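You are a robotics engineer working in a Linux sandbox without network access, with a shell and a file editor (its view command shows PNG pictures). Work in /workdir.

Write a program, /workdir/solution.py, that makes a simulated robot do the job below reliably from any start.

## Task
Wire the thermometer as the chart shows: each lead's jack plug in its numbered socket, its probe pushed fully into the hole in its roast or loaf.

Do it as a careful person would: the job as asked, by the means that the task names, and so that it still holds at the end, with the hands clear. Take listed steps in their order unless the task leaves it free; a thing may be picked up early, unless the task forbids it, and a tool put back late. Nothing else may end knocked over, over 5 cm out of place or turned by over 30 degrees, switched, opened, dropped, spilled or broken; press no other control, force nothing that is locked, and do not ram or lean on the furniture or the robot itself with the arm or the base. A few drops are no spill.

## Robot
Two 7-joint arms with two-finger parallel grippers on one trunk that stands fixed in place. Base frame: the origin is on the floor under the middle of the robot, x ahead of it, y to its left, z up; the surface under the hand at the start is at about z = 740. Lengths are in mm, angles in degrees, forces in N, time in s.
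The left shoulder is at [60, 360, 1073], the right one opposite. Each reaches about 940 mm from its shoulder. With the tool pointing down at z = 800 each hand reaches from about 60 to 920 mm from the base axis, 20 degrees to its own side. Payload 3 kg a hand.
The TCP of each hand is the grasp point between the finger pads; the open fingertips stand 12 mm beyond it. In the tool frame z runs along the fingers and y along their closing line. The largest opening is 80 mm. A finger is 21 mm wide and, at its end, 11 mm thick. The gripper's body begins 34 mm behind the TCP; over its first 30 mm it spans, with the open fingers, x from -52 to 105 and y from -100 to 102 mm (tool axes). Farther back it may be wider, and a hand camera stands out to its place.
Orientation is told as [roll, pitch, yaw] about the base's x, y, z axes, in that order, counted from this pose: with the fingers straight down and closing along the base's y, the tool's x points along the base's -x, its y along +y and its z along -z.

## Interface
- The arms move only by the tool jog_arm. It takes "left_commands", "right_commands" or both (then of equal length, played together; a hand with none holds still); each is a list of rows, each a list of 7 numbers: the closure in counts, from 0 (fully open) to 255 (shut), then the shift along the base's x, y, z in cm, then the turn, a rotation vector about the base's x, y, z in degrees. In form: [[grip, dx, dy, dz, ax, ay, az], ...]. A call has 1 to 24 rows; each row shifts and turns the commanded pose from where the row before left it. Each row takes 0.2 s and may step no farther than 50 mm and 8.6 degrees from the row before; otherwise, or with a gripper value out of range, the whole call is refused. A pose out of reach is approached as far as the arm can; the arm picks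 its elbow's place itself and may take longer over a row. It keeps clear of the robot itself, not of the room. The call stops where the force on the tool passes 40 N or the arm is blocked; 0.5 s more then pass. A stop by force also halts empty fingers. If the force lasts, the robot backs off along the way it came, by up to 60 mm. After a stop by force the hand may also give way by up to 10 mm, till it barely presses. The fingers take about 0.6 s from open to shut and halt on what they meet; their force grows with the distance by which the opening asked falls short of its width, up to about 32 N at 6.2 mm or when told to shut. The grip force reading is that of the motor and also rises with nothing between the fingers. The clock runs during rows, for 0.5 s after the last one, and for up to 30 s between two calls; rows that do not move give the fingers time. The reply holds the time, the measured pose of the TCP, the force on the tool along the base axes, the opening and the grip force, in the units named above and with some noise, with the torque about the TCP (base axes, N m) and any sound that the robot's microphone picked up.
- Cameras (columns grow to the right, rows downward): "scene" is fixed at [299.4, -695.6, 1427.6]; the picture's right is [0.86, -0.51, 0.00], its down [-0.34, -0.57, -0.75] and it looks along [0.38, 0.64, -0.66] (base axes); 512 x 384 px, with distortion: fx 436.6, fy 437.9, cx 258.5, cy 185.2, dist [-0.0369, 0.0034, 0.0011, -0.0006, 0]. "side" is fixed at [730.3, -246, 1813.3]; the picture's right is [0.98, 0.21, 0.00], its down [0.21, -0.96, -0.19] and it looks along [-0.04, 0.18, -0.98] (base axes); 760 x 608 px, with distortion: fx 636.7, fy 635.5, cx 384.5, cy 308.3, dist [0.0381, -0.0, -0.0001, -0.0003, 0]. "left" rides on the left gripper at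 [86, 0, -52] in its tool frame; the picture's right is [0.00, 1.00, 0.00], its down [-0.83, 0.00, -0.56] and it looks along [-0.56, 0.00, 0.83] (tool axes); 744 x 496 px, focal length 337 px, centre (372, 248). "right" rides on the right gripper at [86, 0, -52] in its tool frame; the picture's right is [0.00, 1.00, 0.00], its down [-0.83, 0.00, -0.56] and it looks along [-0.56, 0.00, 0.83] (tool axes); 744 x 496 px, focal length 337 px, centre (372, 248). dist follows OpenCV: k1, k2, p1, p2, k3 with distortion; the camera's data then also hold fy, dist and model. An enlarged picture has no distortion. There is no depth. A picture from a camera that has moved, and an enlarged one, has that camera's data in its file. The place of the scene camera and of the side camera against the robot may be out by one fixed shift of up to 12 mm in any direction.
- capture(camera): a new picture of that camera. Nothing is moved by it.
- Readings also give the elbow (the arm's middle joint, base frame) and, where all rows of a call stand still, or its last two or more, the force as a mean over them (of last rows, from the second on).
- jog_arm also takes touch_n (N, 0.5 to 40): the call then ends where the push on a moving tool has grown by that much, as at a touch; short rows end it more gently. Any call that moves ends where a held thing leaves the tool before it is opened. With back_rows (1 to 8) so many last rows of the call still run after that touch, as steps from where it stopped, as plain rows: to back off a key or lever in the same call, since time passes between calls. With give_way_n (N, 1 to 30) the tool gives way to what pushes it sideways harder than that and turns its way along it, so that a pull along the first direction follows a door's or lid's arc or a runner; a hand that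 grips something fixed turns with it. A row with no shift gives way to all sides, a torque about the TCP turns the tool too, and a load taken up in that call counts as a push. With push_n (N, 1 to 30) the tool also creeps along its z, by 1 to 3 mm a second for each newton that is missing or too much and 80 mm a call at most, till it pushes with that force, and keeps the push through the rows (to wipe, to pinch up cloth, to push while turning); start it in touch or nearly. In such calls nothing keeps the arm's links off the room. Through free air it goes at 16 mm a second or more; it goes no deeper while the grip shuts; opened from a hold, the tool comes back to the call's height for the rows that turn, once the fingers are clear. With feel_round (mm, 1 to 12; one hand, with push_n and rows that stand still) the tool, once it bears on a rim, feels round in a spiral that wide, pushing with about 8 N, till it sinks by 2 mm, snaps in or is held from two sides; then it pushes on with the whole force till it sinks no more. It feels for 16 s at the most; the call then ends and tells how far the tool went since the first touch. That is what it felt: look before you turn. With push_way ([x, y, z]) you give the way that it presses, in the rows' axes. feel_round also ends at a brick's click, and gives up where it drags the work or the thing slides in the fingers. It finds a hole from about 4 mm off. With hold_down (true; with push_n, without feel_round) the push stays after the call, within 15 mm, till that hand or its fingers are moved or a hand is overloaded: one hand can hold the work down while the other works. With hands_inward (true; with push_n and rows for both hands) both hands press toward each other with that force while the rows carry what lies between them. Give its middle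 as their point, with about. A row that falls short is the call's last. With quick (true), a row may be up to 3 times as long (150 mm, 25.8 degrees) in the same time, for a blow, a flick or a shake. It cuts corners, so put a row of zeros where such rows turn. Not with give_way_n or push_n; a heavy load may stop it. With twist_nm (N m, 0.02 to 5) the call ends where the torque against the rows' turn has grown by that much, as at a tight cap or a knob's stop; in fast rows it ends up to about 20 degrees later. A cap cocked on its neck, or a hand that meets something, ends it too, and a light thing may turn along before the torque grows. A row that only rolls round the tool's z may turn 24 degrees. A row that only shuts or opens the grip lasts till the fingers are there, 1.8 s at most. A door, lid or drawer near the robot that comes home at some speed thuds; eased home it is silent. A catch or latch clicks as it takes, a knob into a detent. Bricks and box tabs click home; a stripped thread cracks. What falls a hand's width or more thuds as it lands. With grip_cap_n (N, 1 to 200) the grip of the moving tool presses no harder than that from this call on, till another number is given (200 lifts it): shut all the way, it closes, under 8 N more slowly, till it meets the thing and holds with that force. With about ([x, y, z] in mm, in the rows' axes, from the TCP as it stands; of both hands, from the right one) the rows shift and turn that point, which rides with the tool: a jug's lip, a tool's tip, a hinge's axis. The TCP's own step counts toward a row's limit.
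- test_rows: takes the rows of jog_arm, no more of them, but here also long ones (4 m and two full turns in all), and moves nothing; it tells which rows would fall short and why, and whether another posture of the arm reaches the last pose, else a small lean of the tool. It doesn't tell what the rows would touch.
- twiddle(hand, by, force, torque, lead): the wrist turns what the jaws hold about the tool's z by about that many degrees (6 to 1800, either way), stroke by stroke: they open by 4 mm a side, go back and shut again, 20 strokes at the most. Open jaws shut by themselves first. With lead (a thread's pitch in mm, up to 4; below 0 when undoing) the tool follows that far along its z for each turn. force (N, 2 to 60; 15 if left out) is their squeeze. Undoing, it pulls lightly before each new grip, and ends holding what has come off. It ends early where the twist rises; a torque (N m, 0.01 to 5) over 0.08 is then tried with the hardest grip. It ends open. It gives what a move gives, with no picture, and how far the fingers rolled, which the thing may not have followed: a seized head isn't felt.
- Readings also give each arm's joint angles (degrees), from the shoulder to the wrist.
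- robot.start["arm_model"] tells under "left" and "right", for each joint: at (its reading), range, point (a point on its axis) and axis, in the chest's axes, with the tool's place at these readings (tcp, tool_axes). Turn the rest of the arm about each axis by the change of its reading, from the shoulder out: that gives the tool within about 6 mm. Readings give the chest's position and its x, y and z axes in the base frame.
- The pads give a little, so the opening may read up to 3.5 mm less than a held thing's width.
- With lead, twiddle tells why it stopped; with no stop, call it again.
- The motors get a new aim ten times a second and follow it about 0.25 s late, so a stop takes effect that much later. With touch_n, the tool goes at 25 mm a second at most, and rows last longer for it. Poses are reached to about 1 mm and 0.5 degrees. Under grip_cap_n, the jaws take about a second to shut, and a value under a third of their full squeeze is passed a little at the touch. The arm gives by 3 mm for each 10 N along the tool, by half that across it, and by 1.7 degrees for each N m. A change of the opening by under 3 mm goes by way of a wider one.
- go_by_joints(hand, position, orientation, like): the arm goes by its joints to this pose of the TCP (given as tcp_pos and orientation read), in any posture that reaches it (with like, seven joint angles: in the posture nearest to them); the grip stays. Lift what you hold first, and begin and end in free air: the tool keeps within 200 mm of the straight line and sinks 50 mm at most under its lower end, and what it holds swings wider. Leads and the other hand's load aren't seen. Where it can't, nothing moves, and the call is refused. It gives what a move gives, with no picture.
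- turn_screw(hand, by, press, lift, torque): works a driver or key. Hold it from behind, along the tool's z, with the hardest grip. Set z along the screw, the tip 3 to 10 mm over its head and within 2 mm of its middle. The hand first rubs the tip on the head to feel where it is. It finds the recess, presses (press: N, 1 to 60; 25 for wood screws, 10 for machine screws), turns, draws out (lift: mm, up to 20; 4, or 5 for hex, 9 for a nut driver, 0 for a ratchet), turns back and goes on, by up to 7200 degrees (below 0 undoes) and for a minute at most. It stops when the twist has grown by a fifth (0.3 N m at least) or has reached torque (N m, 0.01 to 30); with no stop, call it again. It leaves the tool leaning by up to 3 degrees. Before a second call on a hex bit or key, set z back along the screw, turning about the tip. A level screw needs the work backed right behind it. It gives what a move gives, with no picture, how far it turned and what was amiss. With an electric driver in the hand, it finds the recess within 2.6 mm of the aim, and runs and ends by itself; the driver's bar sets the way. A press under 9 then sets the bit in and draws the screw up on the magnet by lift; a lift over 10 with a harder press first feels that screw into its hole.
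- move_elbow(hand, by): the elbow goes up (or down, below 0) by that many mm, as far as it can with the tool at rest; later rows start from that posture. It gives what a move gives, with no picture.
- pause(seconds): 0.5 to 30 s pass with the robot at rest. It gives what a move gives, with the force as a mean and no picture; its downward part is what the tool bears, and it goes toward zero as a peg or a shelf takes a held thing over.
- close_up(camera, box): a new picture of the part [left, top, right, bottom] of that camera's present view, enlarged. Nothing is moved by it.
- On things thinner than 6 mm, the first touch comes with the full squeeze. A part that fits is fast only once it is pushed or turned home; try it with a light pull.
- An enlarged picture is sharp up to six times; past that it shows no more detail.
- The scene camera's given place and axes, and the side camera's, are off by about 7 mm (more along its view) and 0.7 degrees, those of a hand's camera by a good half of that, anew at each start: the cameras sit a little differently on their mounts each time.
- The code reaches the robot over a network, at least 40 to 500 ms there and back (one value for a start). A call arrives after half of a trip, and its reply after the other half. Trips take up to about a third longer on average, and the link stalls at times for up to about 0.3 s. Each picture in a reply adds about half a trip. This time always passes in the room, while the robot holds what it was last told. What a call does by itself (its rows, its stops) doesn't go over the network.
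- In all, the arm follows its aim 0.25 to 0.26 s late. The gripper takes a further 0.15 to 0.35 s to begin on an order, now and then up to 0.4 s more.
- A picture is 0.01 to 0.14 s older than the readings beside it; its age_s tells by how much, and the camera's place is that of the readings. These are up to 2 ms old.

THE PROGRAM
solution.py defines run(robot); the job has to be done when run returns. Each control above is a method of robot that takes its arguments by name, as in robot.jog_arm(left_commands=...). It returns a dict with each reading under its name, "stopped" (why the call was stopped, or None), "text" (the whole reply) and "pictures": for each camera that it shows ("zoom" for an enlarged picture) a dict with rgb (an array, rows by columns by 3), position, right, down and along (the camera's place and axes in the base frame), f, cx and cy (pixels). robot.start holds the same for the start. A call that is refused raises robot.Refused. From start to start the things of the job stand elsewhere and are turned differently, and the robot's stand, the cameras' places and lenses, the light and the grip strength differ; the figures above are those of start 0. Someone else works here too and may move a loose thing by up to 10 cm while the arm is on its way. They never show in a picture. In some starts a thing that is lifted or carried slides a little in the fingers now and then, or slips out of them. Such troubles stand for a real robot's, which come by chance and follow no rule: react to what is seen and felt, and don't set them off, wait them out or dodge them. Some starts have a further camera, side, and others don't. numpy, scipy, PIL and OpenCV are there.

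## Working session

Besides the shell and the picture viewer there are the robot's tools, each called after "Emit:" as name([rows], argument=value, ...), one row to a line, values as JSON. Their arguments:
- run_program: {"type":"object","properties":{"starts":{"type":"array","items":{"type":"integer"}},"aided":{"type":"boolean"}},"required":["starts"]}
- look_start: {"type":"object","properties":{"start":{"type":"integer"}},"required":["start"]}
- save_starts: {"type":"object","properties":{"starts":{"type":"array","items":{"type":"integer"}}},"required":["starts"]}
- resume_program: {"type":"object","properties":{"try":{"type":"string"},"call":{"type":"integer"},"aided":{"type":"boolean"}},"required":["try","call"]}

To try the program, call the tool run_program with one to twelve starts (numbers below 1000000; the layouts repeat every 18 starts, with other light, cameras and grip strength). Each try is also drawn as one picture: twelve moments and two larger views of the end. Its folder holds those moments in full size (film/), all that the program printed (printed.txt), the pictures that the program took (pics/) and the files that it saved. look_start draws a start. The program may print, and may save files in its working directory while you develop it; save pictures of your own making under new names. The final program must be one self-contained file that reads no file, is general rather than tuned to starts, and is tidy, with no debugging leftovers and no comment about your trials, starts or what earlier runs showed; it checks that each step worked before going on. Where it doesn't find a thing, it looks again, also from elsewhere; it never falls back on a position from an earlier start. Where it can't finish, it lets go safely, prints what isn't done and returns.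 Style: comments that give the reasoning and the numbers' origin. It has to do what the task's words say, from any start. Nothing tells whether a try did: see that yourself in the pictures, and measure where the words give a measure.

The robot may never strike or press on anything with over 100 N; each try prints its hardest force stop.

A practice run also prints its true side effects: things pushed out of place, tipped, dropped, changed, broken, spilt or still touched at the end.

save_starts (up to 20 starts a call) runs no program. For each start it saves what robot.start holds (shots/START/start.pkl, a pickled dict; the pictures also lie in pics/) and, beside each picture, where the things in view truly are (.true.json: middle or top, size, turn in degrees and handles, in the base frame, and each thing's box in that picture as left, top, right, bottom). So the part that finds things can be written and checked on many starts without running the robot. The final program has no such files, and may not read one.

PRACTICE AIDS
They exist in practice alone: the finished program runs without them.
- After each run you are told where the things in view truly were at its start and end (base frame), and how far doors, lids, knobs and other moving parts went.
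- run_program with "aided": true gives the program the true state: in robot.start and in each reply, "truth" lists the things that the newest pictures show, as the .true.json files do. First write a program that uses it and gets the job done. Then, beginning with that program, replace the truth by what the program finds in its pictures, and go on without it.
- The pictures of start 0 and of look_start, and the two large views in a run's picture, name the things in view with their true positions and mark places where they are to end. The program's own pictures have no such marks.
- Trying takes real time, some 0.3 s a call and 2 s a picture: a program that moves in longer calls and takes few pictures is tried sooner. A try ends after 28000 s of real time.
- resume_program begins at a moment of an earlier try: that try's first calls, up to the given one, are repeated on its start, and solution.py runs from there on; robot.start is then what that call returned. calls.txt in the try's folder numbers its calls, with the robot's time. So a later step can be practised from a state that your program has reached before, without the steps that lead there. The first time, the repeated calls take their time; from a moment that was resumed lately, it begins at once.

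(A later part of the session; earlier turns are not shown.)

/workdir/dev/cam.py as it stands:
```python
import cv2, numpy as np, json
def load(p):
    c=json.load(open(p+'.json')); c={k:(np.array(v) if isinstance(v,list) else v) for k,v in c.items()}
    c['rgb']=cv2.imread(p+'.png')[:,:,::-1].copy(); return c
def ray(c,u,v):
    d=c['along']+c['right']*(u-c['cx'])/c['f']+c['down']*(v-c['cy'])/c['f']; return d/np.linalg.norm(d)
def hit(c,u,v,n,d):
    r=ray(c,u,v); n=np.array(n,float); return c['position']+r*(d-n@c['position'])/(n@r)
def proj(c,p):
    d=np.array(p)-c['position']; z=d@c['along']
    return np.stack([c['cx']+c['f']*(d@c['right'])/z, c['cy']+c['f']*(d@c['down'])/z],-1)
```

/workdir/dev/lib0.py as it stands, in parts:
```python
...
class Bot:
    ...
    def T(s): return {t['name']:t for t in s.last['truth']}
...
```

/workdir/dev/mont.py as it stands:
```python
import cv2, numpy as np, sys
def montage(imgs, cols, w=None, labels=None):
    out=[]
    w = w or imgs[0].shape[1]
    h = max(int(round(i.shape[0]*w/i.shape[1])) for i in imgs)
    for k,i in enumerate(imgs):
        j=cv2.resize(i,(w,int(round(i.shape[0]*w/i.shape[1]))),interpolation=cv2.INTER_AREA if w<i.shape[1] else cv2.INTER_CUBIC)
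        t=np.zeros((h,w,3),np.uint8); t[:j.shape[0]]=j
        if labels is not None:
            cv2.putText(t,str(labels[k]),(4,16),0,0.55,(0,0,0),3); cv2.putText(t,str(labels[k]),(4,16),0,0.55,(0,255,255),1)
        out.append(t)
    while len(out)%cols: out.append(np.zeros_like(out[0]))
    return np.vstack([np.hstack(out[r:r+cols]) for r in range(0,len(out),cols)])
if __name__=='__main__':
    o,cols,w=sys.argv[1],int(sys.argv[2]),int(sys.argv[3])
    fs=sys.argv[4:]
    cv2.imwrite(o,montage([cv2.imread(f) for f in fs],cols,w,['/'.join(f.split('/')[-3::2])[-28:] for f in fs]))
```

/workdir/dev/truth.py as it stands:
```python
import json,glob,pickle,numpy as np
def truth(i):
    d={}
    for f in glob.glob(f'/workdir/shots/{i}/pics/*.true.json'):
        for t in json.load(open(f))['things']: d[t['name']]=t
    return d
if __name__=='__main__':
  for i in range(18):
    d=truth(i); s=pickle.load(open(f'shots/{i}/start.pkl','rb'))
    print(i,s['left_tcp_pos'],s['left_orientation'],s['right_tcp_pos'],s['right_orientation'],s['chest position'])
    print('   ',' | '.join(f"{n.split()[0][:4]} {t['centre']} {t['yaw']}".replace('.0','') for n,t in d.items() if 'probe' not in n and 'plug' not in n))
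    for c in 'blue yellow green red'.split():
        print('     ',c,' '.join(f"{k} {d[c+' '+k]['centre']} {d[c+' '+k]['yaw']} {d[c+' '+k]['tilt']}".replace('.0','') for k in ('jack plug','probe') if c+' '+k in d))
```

View /workdir/view/a.png

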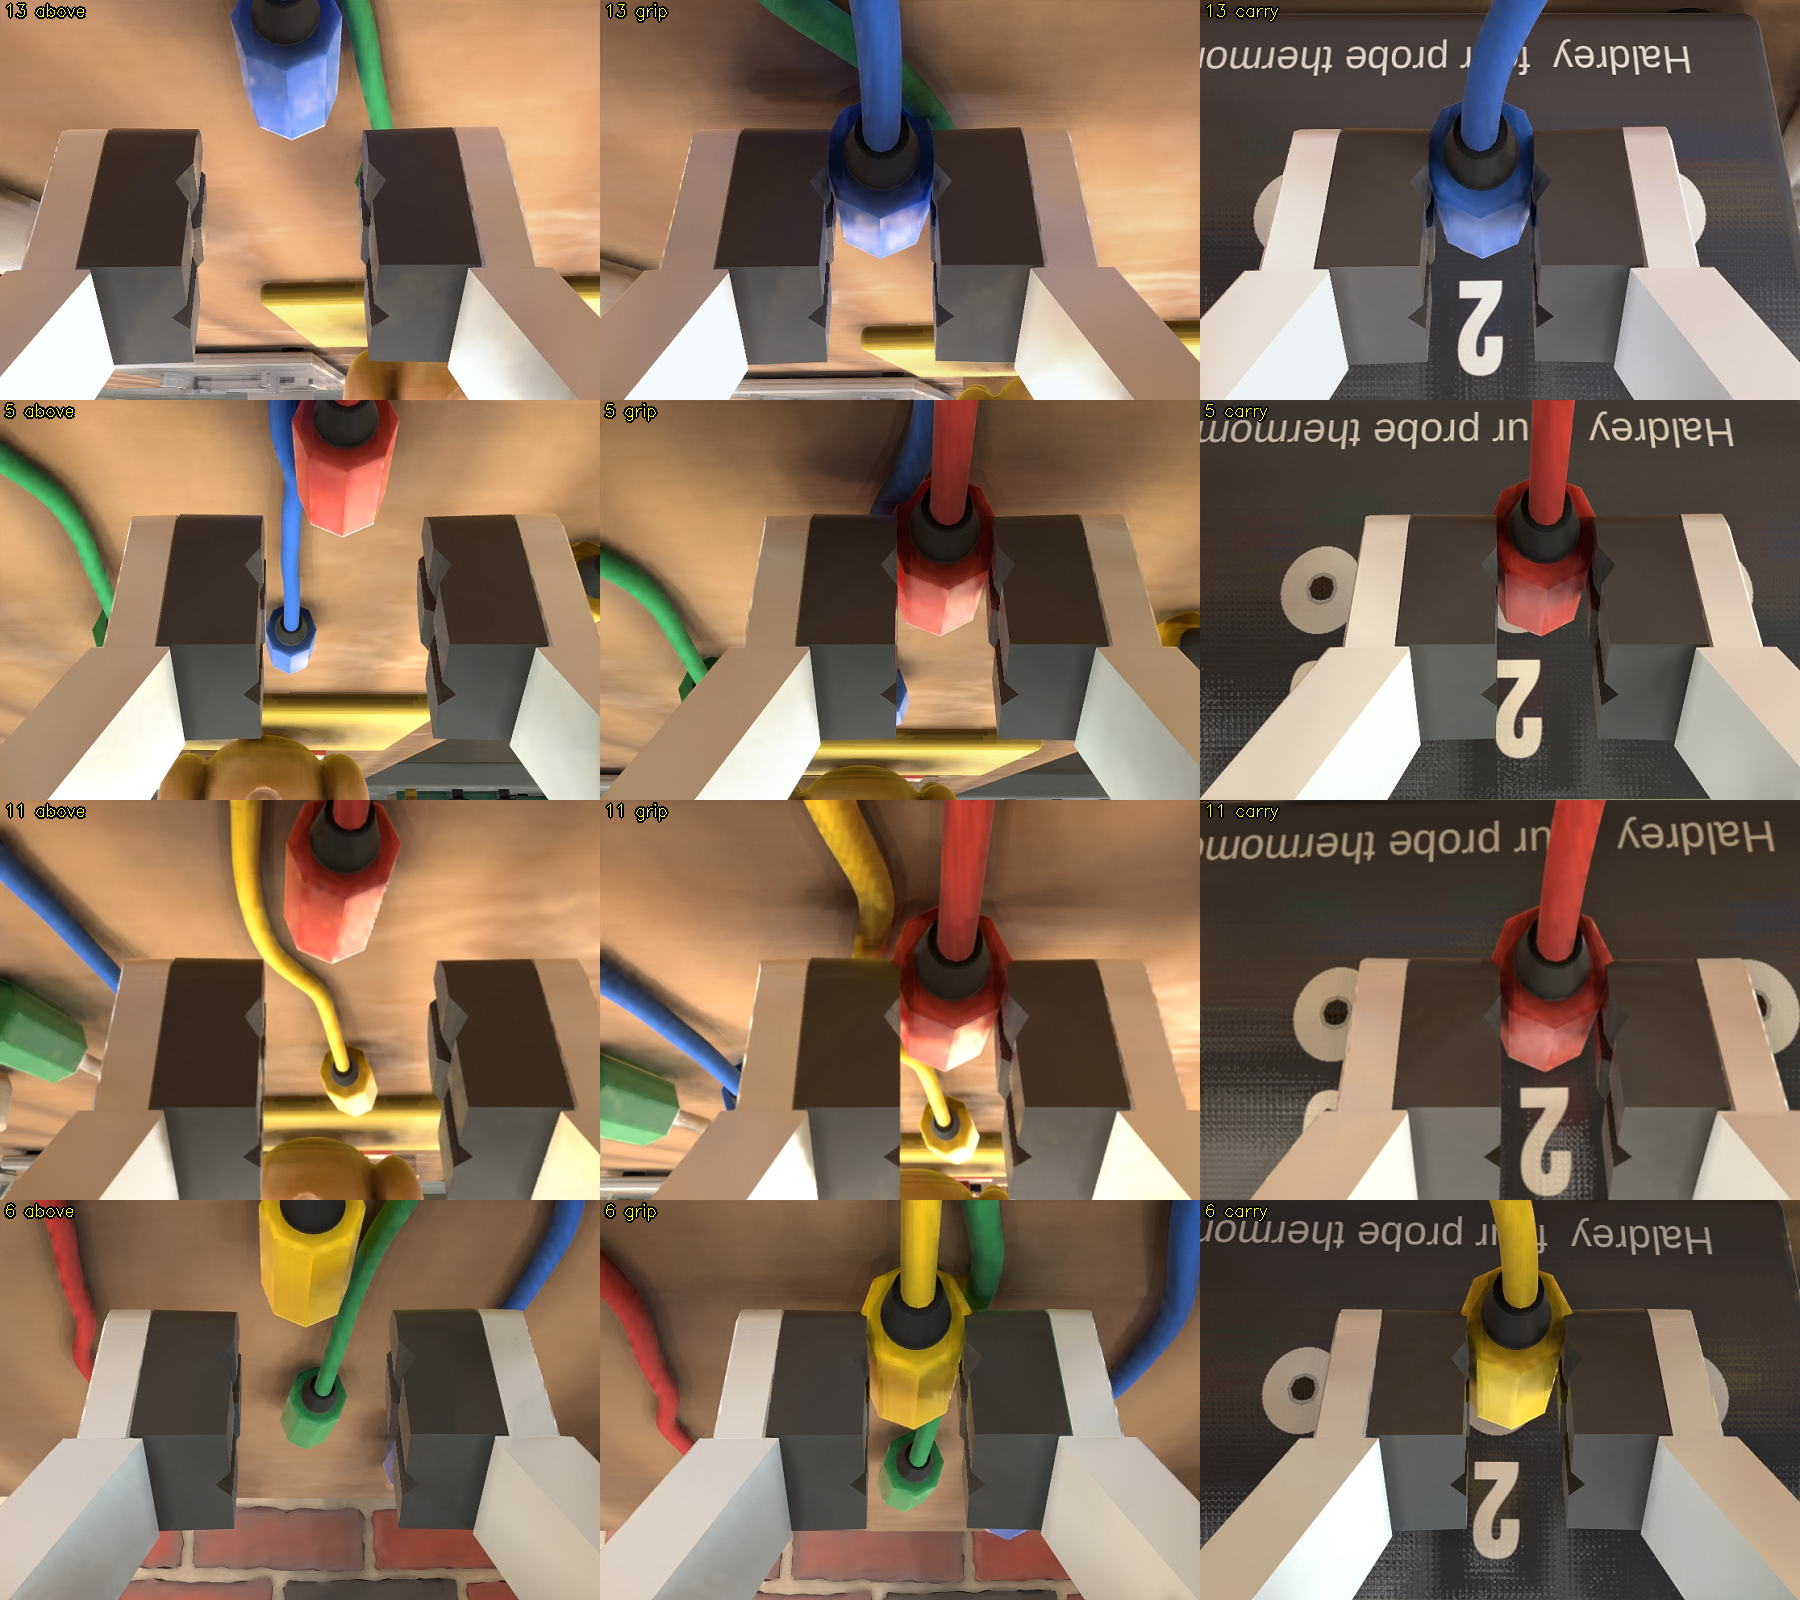

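```bash
mkdir -p /workdir/dev/src && cd /workdir && python3 - <<'E'
import pickle,numpy as np,sys
sys.path.insert(0,'dev')
from scipy.spatial.transform import Rotation as Rot
np.set_printoptions(precision=4,suppress=True,linewidth=170)
R0=np.diag([-1.,1.,-1.])
A=[];P=[];F=[]
for i in range(36):
    s=pickle.load(open(f'shots/{i}/start.pkl','rb'))
    for h in('left','right'):
        c=s['pictures'][h]; R=Rot.from_euler('xyz',s[h+'_orientation'],degrees=True).as_matrix()@R0
        C=np.column_stack([c['right'],c['down'],c['along']])
        A.append((R.T@C).ravel()); P.append(R.T@(np.array(c['position'])-s[h+'_tcp_pos'])); F.append([c['f'],c['cx'],c['cy'],s[h+'_gripper_width']])
print(np.mean(A,0),np.std(A,0)); print(np.mean(P,0),np.std(P,0)); print(np.mean(F,0),np.std(F,0),np.min(F,0),np.max(F,0))
print({k:v for k,v in c.items() if k!='rgb'})
print([k for k in s])
for i in range(36):
    s=pickle.load(open(f'shots/{i}/start.pkl','rb')); print(i,s['left_tcp_pos'],s['left_orientation'],s['right_tcp_pos'],s['right_orientation'],s['chest position'])
E
python3 dev/ba.py runs/003_start0/log.pkl 0
```

```text
[-0.0003 -0.8271 -0.562   1.     -0.0003 -0.0002  0.     -0.562   0.8271] [0.0014 0.0008 0.0012 0.     0.0014 0.0014 0.0013 0.0012 0.0008]
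[ 86.2848   0.2559 -51.8021] [1.0272 1.0158 0.8295]
[336.8    372.     248.      79.9861] [0.     0.     0.     0.1548] [336.8 372.  248.   79.5] [336.8 372.  248.   80.3]
{'position': array([ 397.2, -190.4, 1120.5]), 'right': array([-0.0009,  1.    ,  0.0007]), 'down': array([0.8282, 0.0003, 0.5605]), 'along': array([ 0.5605,  0.0011, -0.8282]), 'f': 336.8, 'cx': 372.0, 'cy': 248.0, 'age_s': 0.098}
['stopped', 'text', 'time', 'left_tcp_pos', 'left_orientation', 'left_wrist_force', 'left_torque', 'left_gripper_width', 'left_finger_force', 'left_joint angles', 'left_elbow', 'right_tcp_pos', 'right_orientation', 'right_wrist_force', 'right_torque', 'right_gripper_width', 'right_finger_force', 'right_joint angles', 'right_elbow', 'chest position', 'chest axes', 'pictures']
0 [625.8, 190.8, 1098.3] [0.0, 0.0, -0.1] [633.2, -268.0, 1056.6] [0.0, -0.1, 0.0] [0.7, -0.2, 1073.7]
1 [544.7, 242.1, 1092.4] [-0.1, 0.0, 0.0] [619.3, -183.0, 1056.1] [0.0, 0.0, 0.0] [-0.2, -0.7, 1072.1]
2 [555.0, 320.5, 1109.8] [0.1, 0.1, 0.0] [632.0, -238.2, 1117.4] [0.1, 0.0, 0.0] [0.4, 1.4, 1072.9]
3 [556.5, 259.8, 1053.6] [0.0, -0.1, 0.0] [546.3, -163.4, 1045.4] [0.0, 0.0, 0.0] [-0.0, 0.4, 1073.3]
4 [514.5, 282.7, 1084.7] [0.0, 0.0, 0.1] [659.7, -206.0, 1127.7] [0.0, 0.1, 0.0] [0.5, 0.7, 1073.0]
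5 [561.9, 207.8, 1042.3] [0.0, 0.0, 0.1] [531.9, -273.6, 1139.6] [-0.1, 0.0, 0.0] [-0.4, -0.7, 1072.9]
6 [652.5, 246.3, 1062.6] [0.1, -0.1, 0.0] [483.3, -183.5, 1112.3] [0.0, 0.0, 0.0] [-0.5, 0.5, 1073.1]
7 [609.9, 231.5, 1098.8] [0.0, -0.1, -0.1] [529.1, -257.7, 1108.6] [0.0, -0.1, -0.1] [-0.1, 0.5, 1072.8]
8 [627.6, 205.4, 1080.8] [0.0, -0.2, 0.0] [494.1, -214.7, 1081.6] [0.0, 0.0, -0.1] [-0.1, -0.1, 1073.3]
9 [522.4, 244.9, 1113.6] [0.0, 0.0, 0.0] [564.4, -254.0, 1116.1] [-0.1, 0.0, 0.0] [-1.0, -0.2, 1073.9]
10 [611.1, 294.3, 1069.1] [0.0, 0.0, 0.0] [580.7, -125.2, 1074.1] [0.0, -0.1, 0.2] [-0.8, -0.1, 1072.6]
11 [533.3, 252.7, 1127.8] [0.0, 0.0, -0.1] [578.2, -282.1, 1109.3] [-0.1, 0.0, 0.0] [-0.6, -0.0, 1072.9]
12 [630.5, 112.4, 1049.5] [0.0, 0.0, 0.0] [570.2, -306.0, 1142.0] [0.0, 0.0, 0.0] [-0.5, 0.1, 1074.1]
13 [526.7, 276.0, 1138.9] [0.0, 0.0, 0.0] [617.6, -278.9, 1108.9] [0.0, 0.0, -0.1] [0.1, -0.3, 1072.6]
14 [659.6, 206.3, 1069.6] [0.0, 0.0, 0.0] [618.7, -305.9, 1084.1] [0.0, 0.1, 0.1] [-0.3, 1.4, 1073.1]
15 [465.7, 354.8, 1136.8] [0.0, -0.1, 0.0] [626.5, -118.7, 1063.2] [0.1, 0.0, 0.0] [0.1, 0.2, 1072.6]
16 [621.8, 255.8, 1083.9] [0.0, 0.0, -0.1] [649.1, -247.4, 1109.6] [0.0, 0.1, 0.0] [-0.8, -0.4, 1073.4]
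17 [596.6, 263.1, 1053.3] [0.0, 0.0, 0.0] [540.4, -244.1, 1072.1] [-0.1, -0.2, 0.0] [0.1, -0.0, 1072.8]
18 [635.6, 160.3, 1119.3] [0.0, -0.1, 0.0] [574.4, -346.5, 1103.1] [0.1, 0.0, 0.0] [1.2, 0.6, 1072.4]
19 [655.6, 234.9, 1086.8] [0.1, 0.0, 0.0] [579.2, -230.9, 1111.3] [0.0, 0.0, 0.0] [0.3, -0.1, 1074.0]
20 [488.4, 235.7, 1124.7] [0.0, 0.0, -0.1] [634.9, -221.1, 1140.4] [0.0, 0.0, 0.0] [0.8, -0.4, 1072.9]
21 [648.6, 211.4, 1103.2] [0.0, 0.0, 0.0] [612.0, -295.9, 1139.6] [0.0, 0.0, 0.0] [-0.8, 0.4, 1073.6]
22 [505.7, 352.4, 1102.6] [0.0, 0.1, -0.1] [607.2, -140.3, 1039.9] [0.0, 0.0, 0.0] [1.2, 0.2, 1073.4]
23 [595.2, 202.6, 1084.7] [-0.1, 0.0, 0.0] [611.2, -220.8, 1063.2] [0.1, 0.0, 0.1] [-0.1, -0.5, 1072.9]
24 [622.8, 245.8, 1092.4] [0.0, 0.0, 0.0] [554.1, -231.1, 1043.2] [0.0, 0.0, 0.1] [-0.0, -0.6, 1072.3]
25 [447.1, 251.7, 1082.7] [0.0, 0.0, -0.1] [519.1, -199.3, 1123.5] [0.0, 0.0, 0.1] [0.9, -1.2, 1073.1]
26 [529.8, 140.8, 1138.6] [0.1, -0.1, -0.2] [607.9, -345.7, 1128.6] [0.0, 0.0, 0.0] [-1.6, 0.7, 1072.2]
27 [480.8, 203.6, 1095.3] [0.0, 0.0, 0.0] [604.0, -227.0, 1045.0] [-0.1, 0.1, 0.0] [0.4, -0.6, 1071.9]
28 [472.6, 258.7, 1052.8] [-0.1, -0.1, 0.1] [548.3, -228.8, 1074.5] [0.0, 0.0, -0.1] [0.5, 0.5, 1074.0]
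29 [600.4, 203.6, 1059.2] [0.1, -0.1, 0.0] [568.6, -279.3, 1115.5] [0.1, -0.1, 0.1] [0.2, -0.1, 1073.1]
30 [614.8, 134.2, 1121.2] [0.0, 0.0, 0.1] [548.9, -359.8, 1083.9] [0.1, 0.0, 0.0] [-0.3, -0.7, 1074.1]
31 [602.9, 312.9, 1116.1] [0.0, 0.0, 0.0] [555.8, -293.4, 1121.6] [-0.1, 0.0, 0.0] [0.6, -0.6, 1073.5]
32 [600.7, 186.8, 1086.6] [0.1, 0.0, 0.0] [488.8, -286.9, 1101.2] [0.0, 0.0, 0.1] [-0.7, -1.2, 1072.9]
33 [571.7, 311.5, 1079.8] [0.0, -0.1, -0.2] [589.9, -134.9, 1109.2] [-0.1, 0.0, 0.0] [0.3, -0.8, 1072.5]
34 [515.6, 273.9, 1135.1] [-0.1, 0.0, -0.1] [493.4, -148.7, 1119.4] [0.0, 0.0, 0.0] [-0.5, -0.6, 1073.1]
35 [585.8, 327.1, 1068.3] [0.0, 0.0, 0.0] [482.6, -190.8, 1066.9] [0.0, 0.0, -0.1] [-0.1, -0.6, 1072.8]
left 37 rms 0.663 [ 1.65 -2.43 -8.16  0.21 -0.15 -0.4 ] 1.0
[764.99  18.44 788.85 765.19 -19.5  788.67 765.5  -57.54 788.5  765.81 -95.69 788.4 ]
  sd [1.28 1.1  0.9  0.23 0.19 0.2  0.6  0.73 0.82]
right 36 rms 0.893 [ 1.13 -5.19 -7.42  0.48 -0.17 -0.64] 1.0
[ 765.2    14.37  786.09  764.96  -24.11  786.81  764.7   -62.55  787.52  764.2  -100.65  788.4 ]
  sd [2.   1.85 1.06 0.32 0.25 0.4  1.02 1.34 1.21]
```

```bash
cd /workdir && cat > dev/src/a_geom.py <<'E'
"""Wire a four-probe thermometer as its chart shows.

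For every lead the jack plug goes into its numbered socket, then the probe into the hole of
its roast.  All is seen with the two hand cameras.  Lengths are in mm, angles in degrees,
forces in N; positions are in the base frame unless a name or comment says otherwise.
"""
import itertools

import cv2
import numpy as np
from scipy.optimize import least_squares, linear_sum_assignment
from scipy.spatial.transform import Rotation

TABLE = 740.0                                   # height of the table top, as given
UP = np.array([0.0, 0.0, 1.0])
HANDS = ("left", "right")
SIDE = {"left": 1, "right": -1}

# The hand camera in the tool frame, as given; the columns are right, down and along.
CAMERA_AT = np.array([86.0, 0.0, -52.0])
CAMERA_AXES = np.array([[0, 1, 0], [-0.8272, 0, -0.5619], [-0.5619, 0, 0.8272]]).T
FINGERS_DOWN = np.diag([-1.0, 1.0, -1.0])       # the tool's axes at orientation [0, 0, 0]


class Trouble(Exception):
    """A step did not work; the caller looks again and tries anew."""


# ------------------------------------------------------------------------------ geometry

def unit(v):
    return v / np.linalg.norm(v, axis=-1, keepdims=True)


def turn(vector):
    """Rotation matrix of a rotation vector in degrees."""
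    return Rotation.from_rotvec(np.array(vector, float), degrees=True).as_matrix()


def turn_between(a, b):
    """Rotation vector (degrees, base axes) that takes orientation a to b."""
    return Rotation.from_matrix(b @ a.T).as_rotvec(degrees=True)


def frame(yaw, nose_up=0.0, roll=0.0):
    """Axes of a thing whose x points along `yaw` and rises by `nose_up`."""
    return Rotation.from_euler("xyz", [roll, -nose_up, yaw], degrees=True).as_matrix()


def heading(v):
    return np.degrees(np.arctan2(v[1], v[0]))


def wrap(angle):
    return (angle + 180) % 360 - 180


def sample(image, uv):
    """Bilinear values of an image at an array of pixel positions."""
    flat = uv.reshape(-1, 2).astype(np.float32)
    count = len(flat)
    flat = np.resize(flat, (-(-count // 256), 256, 2))      # remap wants a 2-D grid
    values = cv2.remap(image, flat, None, cv2.INTER_LINEAR, borderMode=cv2.BORDER_REPLICATE)
    return values.reshape((-1,) + image.shape[2:])[:count].reshape(uv.shape[:-1] + image.shape[2:])


def blur(image, sigma):
    return cv2.GaussianBlur(image.astype(np.float32), (0, 0), sigma)


class View:
    """A hand camera's picture with the pose of the camera and of its tool.

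    `mount` is the camera's error on its mount: a shift in the tool frame and a turn."""

    def __init__(self, picture, mount):
        self.rgb = np.ascontiguousarray(picture["rgb"])
        self.f = float(picture["f"])
        self.centre = np.array([picture["cx"], picture["cy"]]) - 0.5    # as a pixel index
        given = np.column_stack([picture[k] for k in ("right", "down", "along")])
        self.tool = Rotation.from_matrix(given @ CAMERA_AXES.T).as_matrix()
        self.tcp = np.array(picture["position"]) - self.tool @ CAMERA_AT
        self.eye = self.tcp + self.tool @ (CAMERA_AT + mount[:3])
        self.axes = self.tool @ CAMERA_AXES @ turn(mount[3:])

    def project(self, points):
        local = (points - self.eye) @ self.axes
        return self.centre + self.f * local[..., :2] / np.maximum(local[..., 2:], 1.0)

    def ray(self, uv):
        flat = (np.asarray(uv, float) - self.centre) / self.f
        return unit(np.concatenate([flat, np.ones_like(flat[..., :1])], -1) @ self.axes.T)

    def meet(self, uv, point, normal):
        """Where the rays through `uv` meet a plane."""
        ray = self.ray(uv)
        return self.eye + ray * (((point - self.eye) @ normal) / (ray @ normal))[..., None]

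    def scale(self, point):
        """Pixels to the mm at a point."""
        return self.f / ((point - self.eye) @ self.axes[:, 2])

    def shows(self, uv, margin=0):
        size = np.array(self.rgb.shape[1::-1])
        return ((uv >= margin) & (uv <= size - 1 - margin)).all(-1)


def fit_edges(outline, strength, start, spread, reaches):
    """Fit a model's outline to edges in a picture.

    outline(x) gives a function from parameters to the pixels of the outline's points as
    chosen at x, their outward normals in the picture, and a label for each.
    strength(uv, labels) rates the gaps between neighbouring samples along those normals
    as edges.  Each round searches a shorter way (`reaches`, pixels).  `spread` is the
    prior's standard deviation about `start`.  Returns the parameters and the share of
    the outline that ended on an edge."""
    x = np.array(start, float)
    for reach in reaches:
        pixels, normals, labels = outline(x)
        if len(normals) < 12:
            return x, 0.0
        steps = np.arange(-int(reach) - 1, int(reach) + 2.0)
        base = pixels(x)
        edge = strength(base[:, None] + steps[None, :, None] * normals[:, None], labels)
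        gaps = steps[1:] - 0.5
        best = 1 + (edge * np.exp(-0.5 * (gaps / reach) ** 2))[:, 1:-1].argmax(1)
        before, peak, after = (edge[np.arange(len(edge)), best + k] for k in (-1, 0, 1))
        vertex = 0.5 * (before - after) / np.minimum(before - 2 * peak + after, -1e-6)
        found = base + (gaps[best] + np.clip(vertex, -0.5, 0.5))[:, None] * normals
        weight = np.clip(peak, 0, 1)
        noise = max(0.7, reach / 5)

        def misses(p):
            return ((pixels(p) - found) * normals).sum(1)

        def residuals(p):
            # A Cauchy loss on the edges alone: clutter must not outvote the prior.
            miss = misses(p) / noise
            robust = np.sign(miss) * np.sqrt(np.log1p(miss ** 2) * weight)
            return np.concatenate([robust, (p - start) / spread])

        x = least_squares(residuals, x, x_scale=spread, max_nfev=12).x
    return x, float(np.mean((np.abs(misses(x)) < 1.5 * noise + 0.5) & (peak > 0.4)))
E
cat > dev/src/b_calib.py <<'E'


# ------------------------------------------------------------------- the hand's own shape

# Where a finger's dark pad meets its white link, measured in the hand cameras' pictures:
# two lines in the tool frame, with y counted outward from the pad's face.
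PAD_SEAMS = np.array([[[8.75, 7.6, -4.5], [8.75, 7.6, 10.0]],
                      [[-7.5, 6.6, -5.6], [7.5, 6.6, -5.6]]])


def calibrate(picture, opening):
    """The camera's error on its mount, from where the pad seams lie in its picture."""
    grey = blur(np.log(picture["rgb"].mean(2) + 20), 0.8)
    along = np.linspace(0, 1, 14)[:, None]
    seam = np.concatenate([a + (b - a) * along for a, b in PAD_SEAMS]) + [0, opening / 2, 0]
    points = np.concatenate([seam, seam * [1, -1, 1]])
    outward = np.sign(points * [0, 1, 0])
    centre = np.array([picture["cx"], picture["cy"]]) - 0.5

    def pixels(shift, tilt, points=points):
        local = (points - CAMERA_AT - shift) @ (CAMERA_AXES @ turn(tilt))
        return centre + picture["f"] * local[..., :2] / local[..., 2:]

    # The mount may be out by 4 mm or so each way: first try every shift up to three times that.
    shifts = np.array(list(itertools.product(np.arange(-12, 12.1, 0.75), repeat=3)))[:, None]
    light, dark = (sample(grey, pixels(shifts, np.zeros(3), (points + s * outward)[::2]))
                   for s in (0.8, -0.8))
    shift = shifts[np.clip(light - dark, -0.5, 0.5).sum(1).argmax(), 0]

    def outline(x):
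        lines = pixels(x[:3], x[3:]).reshape(4, -1, 2)
        normals = np.repeat(unit(lines[:, -1] - lines[:, 0])[:, ::-1] * [1, -1], len(along), 0)
        normals *= np.sign(normals[:, :1]) * outward[:, 1:2]
        return lambda p: pixels(p[:3], p[3:]), normals, None

    return fit_edges(outline, lambda uv, _: np.diff(sample(grey, uv)) / 0.08,
                     np.r_[shift, 0, 0, 0], np.array([3, 3, 3, 0.2, 0.2, 0.2]), (5, 3, 2))
E
cat > /tmp/t1.py <<'E'
exec(open('dev/src/a_geom.py').read()+open('dev/src/b_calib.py').read())
import pickle,time
np.set_printoptions(precision=2,suppress=True,linewidth=170)
L=pickle.load(open('runs/003_start0/log.pkl','rb'))
for i in list(range(10,18))+list(range(28,36)):
    t=time.time(); x,q=calibrate(L[i]['pic'],L[i]['w']); print(i,L[i]['w'],L[i]['box'] is not None,x,round(q,2),round(time.time()-t,2))
X=[]
for i in range(36):
    s=pickle.load(open(f'shots/{i}/start.pkl','rb'))
    for h in HANDS:
        x,q=calibrate(s['pictures'][h],80); X.append(x); print(i,h,x,round(q,2))
print(np.mean(X,0),np.std(X,0))
E
python3 /tmp/t1.py
```

```text
10 80.0 False [ 1.74 -3.36 -5.75  0.03 -0.13 -0.33] 0.96 0.65
11 80.0 True [ 1.49 -3.28 -5.75  0.09 -0.18 -0.36] 0.89 0.21
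12 40.1 False [ 0.05 -3.32 -4.75  0.   -0.04 -0.11] 0.96 0.19
13 40.1 True [-0.45 -3.03 -4.66  0.06 -0.27 -0.34] 0.91 0.22
14 13.2 False [-3.43 -3.21 -2.76 -0.    0.03 -0.01] 0.93 0.18
15 13.2 True [-4.36 -3.36 -2.39  0.04  0.14 -0.03] 0.88 0.16
16 0.0 False [-0.55 -3.33 -5.76 -0.02  0.03  0.07] 0.86 0.17
17 0.0 True [-2.37 -3.32 -4.87 -0.02  0.12  0.21] 0.8 0.17
28 79.9 False [-0.63 -2.16 -3.93  0.03  0.05  0.07] 0.96 0.19
29 79.9 True [-0.88 -2.24 -3.83  0.02  0.09  0.05] 0.86 0.17
30 40.0 False [-2.36 -2.12 -2.98  0.01  0.04  0.02] 0.96 0.17
31 40.0 True [-2.8  -2.24 -2.76  0.01  0.14  0.09] 0.93 0.17
32 13.0 False [-6.08 -1.96 -0.7  -0.02  0.01  0.07] 0.93 0.17
33 13.0 True [-6.86 -1.96 -0.35 -0.02  0.06  0.14] 0.89 0.18
34 0.0 False [-2.72 -2.04 -4.   -0.01  0.02  0.16] 0.89 0.18
35 0.0 True [-4.45 -1.9  -3.19 -0.03  0.03  0.33] 0.8 0.18
0 left [ 1.69 -3.36 -5.8   0.05 -0.13 -0.31] 0.96
0 right [-0.57 -2.2  -3.97  0.02  0.06  0.06] 0.96
1 left [-4.41  0.11  2.6  -0.   -0.06 -0.06] 0.95
1 right [-0.09  0.49 -0.23 -0.01  0.04  0.07] 0.96
2 left [-5.37  1.95  1.15  0.03  0.2   0.37] 0.95
2 right [-2.57  0.79 -2.19 -0.03 -0.09 -0.25] 0.96
3 left [-0.28 -3.92 -0.67  0.06  0.12  0.39] 0.95
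3 right [ 1.6  -1.59 -3.03  0.01 -0.11 -0.12] 0.98
4 left [-0.42  0.74 -6.65  0.01 -0.15 -0.24] 0.96
4 right [-1.53 -2.74 -7.51  0.06  0.09  0.28] 0.98
5 left [-7.3  -4.75  3.33  0.05 -0.1  -0.  ] 0.95
5 right [ 2.66 -2.13 -6.2   0.03 -0.06 -0.25] 0.96
6 left [-3.82  1.85 -2.98 -0.    0.03  0.07] 0.96
6 right [-6.18 -1.77  1.77  0.06  0.15  0.16] 0.96
7 left [-1.42  0.88 -3.21  0.    0.09  0.16] 0.96
7 right [-0.92  0.09 -0.09  0.02  0.13  0.31] 0.96
8 left [-0.69 -0.38  4.33  0.    0.05  0.24] 0.95
8 right [ 1.88 -1.95 -4.34  0.04 -0.08 -0.22] 0.96
9 left [-2.76  0.05  0.76  0.1  -0.11 -0.09] 0.96
9 right [-4.   -1.68 -0.21 -0.01 -0.13 -0.22] 0.96
10 left [-7.49 -3.    3.87  0.08 -0.1  -0.07] 0.96
10 right [-1.7   0.38 -2.88 -0.04 -0.   -0.11] 0.96
11 left [-7.64 -5.12  9.37  0.02 -0.03 -0.02] 0.96
11 right [-2.39  2.43  4.89  0.03  0.06  0.  ] 0.96
12 left [-4.19 -1.86  3.4   0.1   0.03 -0.01] 0.95
12 right [-5.94  3.64  0.81  0.07 -0.04 -0.02] 0.95
13 left [-8.67  1.86  6.16  0.09  0.22  0.26] 0.95
13 right [-3.01 -0.22  3.28  0.03 -0.16 -0.29] 0.96
14 left [-6.76 -0.56 -0.9   0.03 -0.06 -0.01] 0.95
14 right [-0.41  2.41  2.23 -0.    0.07 -0.06] 0.96
15 left [ 0.19 -0.91  0.12  0.12  0.03  0.1 ] 0.96
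15 right [-4.47  2.65 -1.39  0.01  0.06  0.1 ] 0.96
16 left [-1.96 -0.98  2.28 -0.02 -0.04 -0.11] 0.96
16 right [ 0.69 -1.86 -1.93  0.03  0.11  0.22] 0.96
17 left [-1.08 -2.09  0.05  0.03  0.14  0.26] 0.96
17 right [-5.01 -1.27  1.86  0.    0.1   0.12] 0.96
18 left [ 3.98  1.59 -4.69  0.06  0.1   0.13] 0.96
18 right [-1.41  2.55 -2.03 -0.    0.01 -0.01] 0.96
19 left [-2.08 -1.58  1.5   0.05 -0.01 -0.04] 0.95
19 right [-2.78 -0.78  5.34 -0.03 -0.28 -0.5 ] 0.96
20 left [2.3  0.14 1.23 0.08 0.07 0.02] 0.96
20 right [-1.95 -2.55 -3.31 -0.01  0.05 -0.  ] 0.96
21 left [-1.62 -1.04 -0.89  0.1   0.05  0.14] 0.95
21 right [-7.2  -0.83  0.55  0.05 -0.01  0.01] 0.96
22 left [ 2.02  0.77 -1.37  0.04 -0.11 -0.27] 0.96
22 right [ 0.23 -4.69  0.04 -0.04  0.01  0.03] 0.96
23 left [-3.48  2.52  2.99 -0.03 -0.12 -0.13] 0.96
23 right [-0.76 -3.28  0.8   0.02  0.04  0.11] 0.96
24 left [-1.15 -1.95 -1.37  0.13  0.04  0.16] 0.95
24 right [-3.26  1.7   0.71  0.05  0.07  0.02] 0.95
25 left [-3.49 -0.86 -3.23  0.03 -0.12 -0.16] 0.98
25 right [-2.32 -0.55  5.28 -0.06 -0.18 -0.34] 0.96
26 left [-0.84  1.15  6.95  0.05  0.04  0.1 ] 0.96
26 right [-5.27  0.03  4.28 -0.07  0.03  0.  ] 0.96
27 left [-5.07  5.56  2.86  0.05  0.26  0.39] 0.95
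27 right [-4.85 -0.72  3.01  0.1   0.19  0.27] 0.98
28 left [-0.89  0.26 -2.14  0.06 -0.06 -0.04] 0.95
28 right [-1.78  5.28  2.48 -0.05  0.08  0.16] 0.96
29 left [-0.92  0.05 -7.67 -0.01 -0.13 -0.3 ] 0.96
29 right [ 1.58 -1.4  -1.67 -0.03  0.13  0.25] 0.96
30 left [-1.11  4.44 -2.05  0.03  0.12  0.28] 0.95
30 right [ 1.29 -0.91 -1.58  0.03 -0.01  0.03] 0.96
31 left [ 4.85  7.6  11.34  0.11 -0.02 -0.06] 0.7
31 right [-5.99 -2.85  2.39  0.03 -0.04 -0.03] 0.96
32 left [-12.57   1.27  10.57   0.07  -0.09  -0.09] 0.95
32 right [-2.73  1.41 -1.58 -0.01 -0.14 -0.32] 0.96
33 left [-9.29  0.11  3.24 -0.04  0.08  0.19] 0.95
33 right [-0.23 -3.72 -1.01 -0.01  0.09  0.05] 0.98
34 left [-1.84 -2.09 -4.65 -0.04 -0.06 -0.16] 0.96
34 right [-5.02  3.94 -3.16 -0.04  0.02  0.08] 0.96
35 left [ 2.15 -2.3   1.33  0.02  0.1   0.15] 0.98
35 right [ 1.14  0.61 -3.71 -0.    0.06  0.02] 0.96
[-2.29 -0.21  0.26  0.02  0.01  0.01] [3.25 2.45 3.88 0.05 0.1  0.19]
```

```bash
cd /workdir && cat > /tmp/t2.py <<'E'
exec(open('dev/src/a_geom.py').read()+open('dev/src/b_calib.py').read())
import pickle,time
np.set_printoptions(precision=2,suppress=True,linewidth=170)
L=pickle.load(open('runs/003_start0/log.pkl','rb'))
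S=[pickle.load(open(f'shots/{i}/start.pkl','rb'))['pictures'] for i in range(36)]
def setm(x1,y1,z2,y2):
    global PAD_SEAMS
    PAD_SEAMS=np.array([[[x1,y1,-4.5],[x1,y1,10]],[[-7.5,y2,z2],[7.5,y2,z2]]])
for y1,y2 in ((7.6,6.6),(8.2,6.6),(8.6,6.6),(8.2,6.9),(8.2,6.3)):
    setm(8.75,y1,-5.6,y2)
    print(y1,y2)
    for i in (11,13,15,17,29,31,33,35):
        x,q=calibrate(L[i]['pic'],L[i]['w']); print('  ',i,L[i]['w'],x,round(q,2))
E
python3 /tmp/t2.py
```

```text
7.6 6.6
   11 80.0 [ 1.49 -3.28 -5.75  0.09 -0.18 -0.36] 0.89
   13 40.1 [-0.45 -3.03 -4.66  0.06 -0.27 -0.34] 0.91
   15 13.2 [-4.36 -3.36 -2.39  0.04  0.14 -0.03] 0.88
   17 0.0 [-2.37 -3.32 -4.87 -0.02  0.12  0.21] 0.8
   29 79.9 [-0.88 -2.24 -3.83  0.02  0.09  0.05] 0.86
   31 40.0 [-2.8  -2.24 -2.76  0.01  0.14  0.09] 0.93
   33 13.0 [-6.86 -1.96 -0.35 -0.02  0.06  0.14] 0.89
   35 0.0 [-4.45 -1.9  -3.19 -0.03  0.03  0.33] 0.8
8.2 6.6
   11 80.0 [ 2.49 -3.28 -5.74  0.08 -0.17 -0.33] 0.93
   13 40.1 [ 1.3  -3.25 -4.63  0.05 -0.12 -0.25] 0.96
   15 13.2 [-1.18 -3.28 -2.47  0.04 -0.12 -0.46] 0.89
   17 0.0 [ 3.36 -3.52 -5.18  0.04 -0.15 -0.61] 0.93
   29 79.9 [ 0.12 -2.24 -3.82  0.01  0.1   0.08] 0.91
   31 40.0 [-1.22 -2.4  -2.82  0.06  0.27  0.23] 0.98
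   33 13.0 [-3.96 -2.09 -0.44  0.04  0.   -0.15] 0.93
   35 0.0 [ 1.12 -2.17 -3.37  0.04 -0.06 -0.2 ] 0.91
8.6 6.6
   11 80.0 [ 3.11 -3.39 -5.77  0.11 -0.11 -0.28] 0.93
   13 40.1 [ 2.32 -3.44 -4.63  0.08  0.06 -0.01] 0.91
   15 13.2 [ 0.49 -3.14 -2.47  0.04 -0.2  -0.45] 0.61
   17 0.0 [12.68 -3.25 -5.03  0.06 -0.05 -0.09] 0.34
   29 79.9 [ 0.7  -2.24 -3.87  0.05  0.1   0.11] 0.91
   31 40.0 [-0.12 -2.39 -2.78  0.03  0.3   0.36] 0.91
   33 13.0 [-2.02 -2.01 -0.5   0.05 -0.14 -0.33] 0.84
   35 0.0 [ 4.84 -2.13 -3.47  0.05 -0.25 -0.49] 0.71
8.2 6.9
   11 80.0 [ 2.52 -3.31 -6.02  0.05 -0.17 -0.35] 0.93
   13 40.1 [ 1.21 -3.28 -5.22  0.06 -0.12 -0.25] 0.93
   15 13.2 [-1.18 -3.33 -3.54  0.04 -0.02 -0.24] 0.96
   17 0.0 [ 3.3  -3.73 -7.31  0.01  0.12 -0.12] 0.96
   29 79.9 [ 0.12 -2.24 -4.13  0.01  0.09  0.07] 0.89
   31 40.0 [-1.2  -2.35 -3.34  0.03  0.21  0.16] 0.95
   33 13.0 [-3.89 -2.11 -1.46  0.    0.08  0.04] 0.96
   35 0.0 [ 1.26 -2.16 -5.51 -0.    0.03  0.11] 0.96
8.2 6.3
   11 80.0 [ 2.43 -3.35 -5.45  0.12 -0.12 -0.29] 0.91
   13 40.1 [ 1.2  -3.43 -4.07  0.08  0.06 -0.05] 0.89
   15 13.2 [-1.21 -3.18 -1.64  0.04 -0.16 -0.37] 0.64
   17 0.0 [ 3.31 -3.28  1.16  0.04 -0.17 -0.23] 0.45
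   29 79.9 [ 0.08 -2.23 -3.54  0.05  0.1   0.1 ] 0.91
   31 40.0 [-1.2  -2.41 -2.22  0.03  0.31  0.31] 0.93
   33 13.0 [-3.97 -2.06  0.6   0.04 -0.07 -0.31] 0.86
   35 0.0 [ 1.01 -2.05 -1.2   0.05 -0.22 -0.47] 0.7
```

```bash
cd /workdir && cat > /tmp/t2.py <<'E'
exec(open('dev/src/a_geom.py').read()+open('dev/src/b_calib.py').read())
import pickle,time
np.set_printoptions(precision=2,suppress=True,linewidth=170)
L=pickle.load(open('runs/003_start0/log.pkl','rb'))
# measure the four seams as point sets in each picture
def seams(pic,w,x):
    grey=blur(np.log(pic['rgb'].mean(2)+20),0.8); out=[]
    cen=np.array([pic['cx'],pic['cy']])-.5
    for k in (0,1):
      for s in (1,-1):
        a,b=PAD_SEAMS[k]; P=(a+(b-a)*np.linspace(.05,.95,30)[:,None]+[0,w/2,0])*[1,s,1]
        l=(P-CAMERA_AT-x[:3])@(CAMERA_AXES@turn(x[3:])); uv=cen+pic['f']*l[:,:2]/l[:,2:]
        st=np.arange(-5,6.)*s; g=np.diff(sample(grey,uv[:,None]+st[None,:,None]*[1,0]))
        i=1+g[:,1:-1].argmax(1); r=np.arange(30); v=.5*(g[r,i-1]-g[r,i+1])/(g[r,i-1]-2*g[r,i]+g[r,i+1])
        uv[:,0]+=(i-5+.5+v)*s
        out.append((k,s,np.c_[(uv-cen)/pic['f'],np.ones(30)],w,pic['f']))
    return out
PAD_SEAMS=np.array([[[8.75,8.3,-4.5],[8.75,8.3,10]],[[-7.5,7,-5.6],[7.5,7,-5.6]]])
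obs=[]
for c,idx in enumerate(((11,13,15),(29,31,33))):
    for i in idx:
        x,q=calibrate(L[i]['pic'],L[i]['w']); obs+=[(c,)+o for o in seams(L[i]['pic'],[80,40.1,13.15][idx.index(i)],x)]
cams=[np.array([3,-3,-6,0,0,0.]),np.array([1,-2,-4,0,0,0.])]
for i in range(1,30):
    s=pickle.load(open(f'shots/{i}/start.pkl','rb'))['pictures']
    for h in HANDS:
        x,q=calibrate(s[h],80); obs+=[(len(cams),)+o for o in seams(s[h],80,x)]; cams.append(x)
def res(p):
    x1,y1,y1b,z2,y2,y2b=p[:6]; C=p[6:].reshape(-1,6); o=[]
    M=np.array([[[x1,y1,-4.5],[x1,y1b,10]],[[-7.5,y2,z2],[7.5,y2b,z2]]]); Rs=CAMERA_AXES@Rotation.from_rotvec(C[:,3:],degrees=True).as_matrix()
    for c,k,s,r,w,f in obs:
        l=((M[k]+[0,w/2,0])*[1,s,1]-CAMERA_AT-C[c,:3])@Rs[c]; n=np.cross(l[0],l[1]); n/=np.linalg.norm(n[:2]); o.append(r@n*f/.3/2)
    return np.r_[np.concatenate(o),(C/[2.5,2.5,2.5,.25,.25,.25]).ravel()]
s=least_squares(res,np.r_[8.75,9,9,-5.6,7.7,7.7,np.ravel(cams)],loss='soft_l1',max_nfev=15)
print(s.x[:6]); C=s.x[6:].reshape(-1,6); print(C[:4],C.mean(0),C.std(0)); print(np.abs(s.fun[:720]).reshape(24,30).mean(1)*.6, np.median(np.abs(s.fun[720:]))*.6)
E
time python3 /tmp/t2.py
```

```text
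/tmp/t2.py:14: RuntimeWarning: invalid value encountered in divide
  i=1+g[:,1:-1].argmax(1); r=np.arange(30); v=.5*(g[r,i-1]-g[r,i+1])/(g[r,i-1]-2*g[r,i]+g[r,i+1])
Traceback (most recent call last):
  File "/tmp/t2.py", line 34, in <module>
    s=least_squares(res,np.r_[8.75,9,9,-5.6,7.7,7.7,np.ravel(cams)],loss='soft_l1',max_nfev=15)
ValueError: Residuals are not finite in the initial point.

real	0m21.818s
user	0m19.478s
sys	0m2.743s
```

```bash
cd /workdir && sed -i 's/uv\[:,0\]+=(i-5+.5+v)\*s/uv[:,0]+=(i-5+.5+np.clip(np.nan_to_num(v),-.5,.5))*s/' /tmp/t2.py && time python3 /tmp/t2.py
```

```text
[ 7.54  9.41  9.27 -4.64  7.89  7.89]
[[ 3.04 -3.55 -6.34  0.16 -0.09 -0.37]
 [ 1.03 -2.25 -4.   -0.19  0.07  0.08]
 [-2.94  0.19  2.33  0.   -0.1  -0.07]
 [ 1.56  0.38 -0.47 -0.08  0.1   0.04]] [-0.73 -0.43 -0.19  0.02  0.03  0.01] [2.92 2.21 3.69 0.16 0.16 0.24]
[0.62 0.25 0.12 0.13 0.58 0.3  0.13 0.15 0.56 0.47 0.24 0.07 0.62 0.26 0.1  0.13 0.44 0.42 0.15 0.21 0.46 0.62 0.2  0.13] 0.1049683970472375/tmp/t2.py:14: RuntimeWarning: invalid value encountered in divide
  i=1+g[:,1:-1].argmax(1); r=np.arange(30); v=.5*(g[r,i-1]-g[r,i+1])/(g[r,i-1]-2*g[r,i]+g[r,i+1])

real	0m57.717s
user	0m58.058s
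sys	0m4.652s
```

```bash
cd /workdir && python3 - <<'E'
import re
s=open('dev/src/b_calib.py').read()
s=s.replace("""[[[8.75, 7.6, -4.5], [8.75, 7.6, 10.0]],
                      [[-7.5, 6.6, -5.6], [7.5, 6.6, -5.6]]]""","""[[[8.0, 9.4, -4.0], [8.0, 9.27, 10.0]],
                      [[-7.0, 7.89, -5.0], [7.0, 7.89, -5.0]]]""").replace("np.arange(-12, 12.1, 0.75)","np.arange(-14, 14.1, 0.8)")
open('dev/src/b_calib.py','w').write(s)
E
cat > /tmp/t3.py <<'E'
exec(open('dev/src/a_geom.py').read()+open('dev/src/b_calib.py').read())
import pickle,sys
sys.path.insert(0,'dev')
from truth import truth
np.set_printoptions(precision=2,suppress=True,linewidth=170)
M={};D={}
for i in range(36):
    s=pickle.load(open(f'shots/{i}/start.pkl','rb')); T=truth(i)
    for h in HANDS:
        x,q=calibrate(s['pictures'][h],80); M[i,h]=x
        if q<.85: print(i,h,x,q)
        v=View(s['pictures'][h],x); im=v.rgb.astype(np.float32)
        X,Y=np.meshgrid(np.arange(520,720,4.),np.arange(-300,300,4.)+v.eye[1]); uv=v.project(np.stack([X,Y,X*0+740],-1)); 
        tab=np.median(sample(im,uv)[v.shows(uv)],0); D.setdefault('table',[]).append((tab,tab))
        uv=v.project(v.tcp+np.array([[0,52,-14],[0,-52,-14]])@v.tool.T); D.setdefault('white',[]).append((sample(im,uv).mean(0),tab))
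        for c in 'blue yellow green red'.split():
            if c+' probe lead' not in T: continue
            co=np.array(T[c+' probe lead']['corners'])
            for k,back in (('jack plug',3),('probe',20)):
                if c+' '+k not in T: continue
                cen=np.array(T[c+' '+k]['centre']); e=co[np.argmin(np.linalg.norm(co-cen,axis=1))]; u=unit(cen-e)
                uv=v.project(cen-u*(back+np.linspace(-8,8,9))[:,None])
                if v.shows(uv,10).all(): D.setdefault(c,[]).append((np.median(sample(im,uv),0),tab))
pickle.dump(M,open('dev/mounts.pkl','wb')); print(np.mean(list(M.values()),0),np.std(list(M.values()),0))
def ch(c):
    l=np.log(np.array(c)+10); return np.stack([l[...,0]-l[...,1],l[...,2]-l[...,1],l.mean(-1)],-1)
for k,d in D.items():
    d=np.array(d); a=ch(d[:,0]); r=a-ch(d[:,1])
    print(k,len(d),np.median(d[:,0],0),'abs',np.percentile(a,[2,50,98],axis=0).T.round(2).tolist(),'rel',np.percentile(r,[2,50,98],axis=0).T.round(2).tolist())
E
python3 /tmp/t3.py
```

```text
31 left [ 4.09  5.78 13.05  0.03 -0.42 -0.62] 0.8214285714285714
[-0.32 -0.26 -0.35 -0.    0.01  0.01] [3.29 2.45 4.08 0.05 0.11 0.21]
table 72 [163.9  121.05  87.86] abs [[0.22, 0.28, 0.34], [-0.39, -0.3, -0.21], [4.68, 4.87, 5.06]] rel [[0.0, 0.0, 0.0], [0.0, 0.0, 0.0], [0.0, 0.0, 0.0]]
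white 72 [224.73 220.45 215.42] abs [[-0.06, 0.02, 0.06], [-0.09, -0.01, 0.03], [5.25, 5.44, 5.53]] rel [[-0.29, -0.27, -0.22], [0.19, 0.29, 0.37], [0.45, 0.55, 0.66]]
blue 87 [ 78.89 123.5  209.46] abs [[-0.55, -0.39, -0.23], [0.36, 0.49, 0.6], [4.59, 4.92, 5.14]] rel [[-0.79, -0.68, -0.52], [0.62, 0.8, 0.89], [-0.23, 0.06, 0.21]]
yellow 79 [253.69 229.88  85.06] abs [[0.0, 0.08, 0.22], [-1.44, -0.92, -0.6], [4.84, 5.21, 5.37]] rel [[-0.31, -0.19, -0.07], [-1.13, -0.63, -0.36], [0.06, 0.31, 0.41]]
green 99 [ 80.79 161.61 100.95] abs [[-0.78, -0.65, -0.45], [-0.57, -0.43, -0.32], [4.48, 4.78, 5.06]] rel [[-1.04, -0.93, -0.7], [-0.21, -0.13, -0.02], [-0.37, -0.06, 0.12]]
red 84 [232.12  82.64  74.  ] abs [[0.74, 0.95, 1.09], [-0.2, -0.1, -0.01], [4.55, 4.81, 5.07]] rel [[0.46, 0.65, 0.8], [0.1, 0.21, 0.27], [-0.27, -0.04, 0.09]]
```

```bash
cd /workdir && cat > /tmp/t4.py <<'E'
exec(open('dev/src/a_geom.py').read()+open('dev/src/b_calib.py').read())
import pickle,sys
sys.path.insert(0,'dev')
from mont import montage
M=pickle.load(open('dev/mounts.pkl','rb')); o=[]
for i,h in ((31,'left'),(32,'left'),(11,'left'),(4,'right')):
    s=pickle.load(open(f'shots/{i}/start.pkl','rb')); v=View(s['pictures'][h],M[i,h]); im=cv2.resize(v.rgb[:,:,::-1],None,fx=3,fy=3,interpolation=cv2.INTER_CUBIC)
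    for sg in (1,-1):
        for l in PAD_SEAMS:
            uv=(v.project(v.tcp+((l+[0,40,0])*[1,sg,1])@v.tool.T)+.5)*3; cv2.line(im,tuple(uv[0].astype(int)),tuple(uv[1].astype(int)),(0,0,255),1)
    o.append(im[900:,400:1900]); print(M[i,h])
cv2.imwrite('view/a.png',montage(o,2,900))
E
python3 /tmp/t4.py
```

```text
[ 4.0895473   5.78392266 13.04846699  0.02945226 -0.42238587 -0.62302845]
[-10.9207389    1.2835133   10.22004636   0.04113261  -0.07435451
  -0.09695944]
[-5.79931458 -5.34293588  9.00876001 -0.01661434  0.01229769  0.03133076]
[ 0.5378002  -2.83071888 -8.34885849  0.02494467  0.10446599  0.32416767]
```

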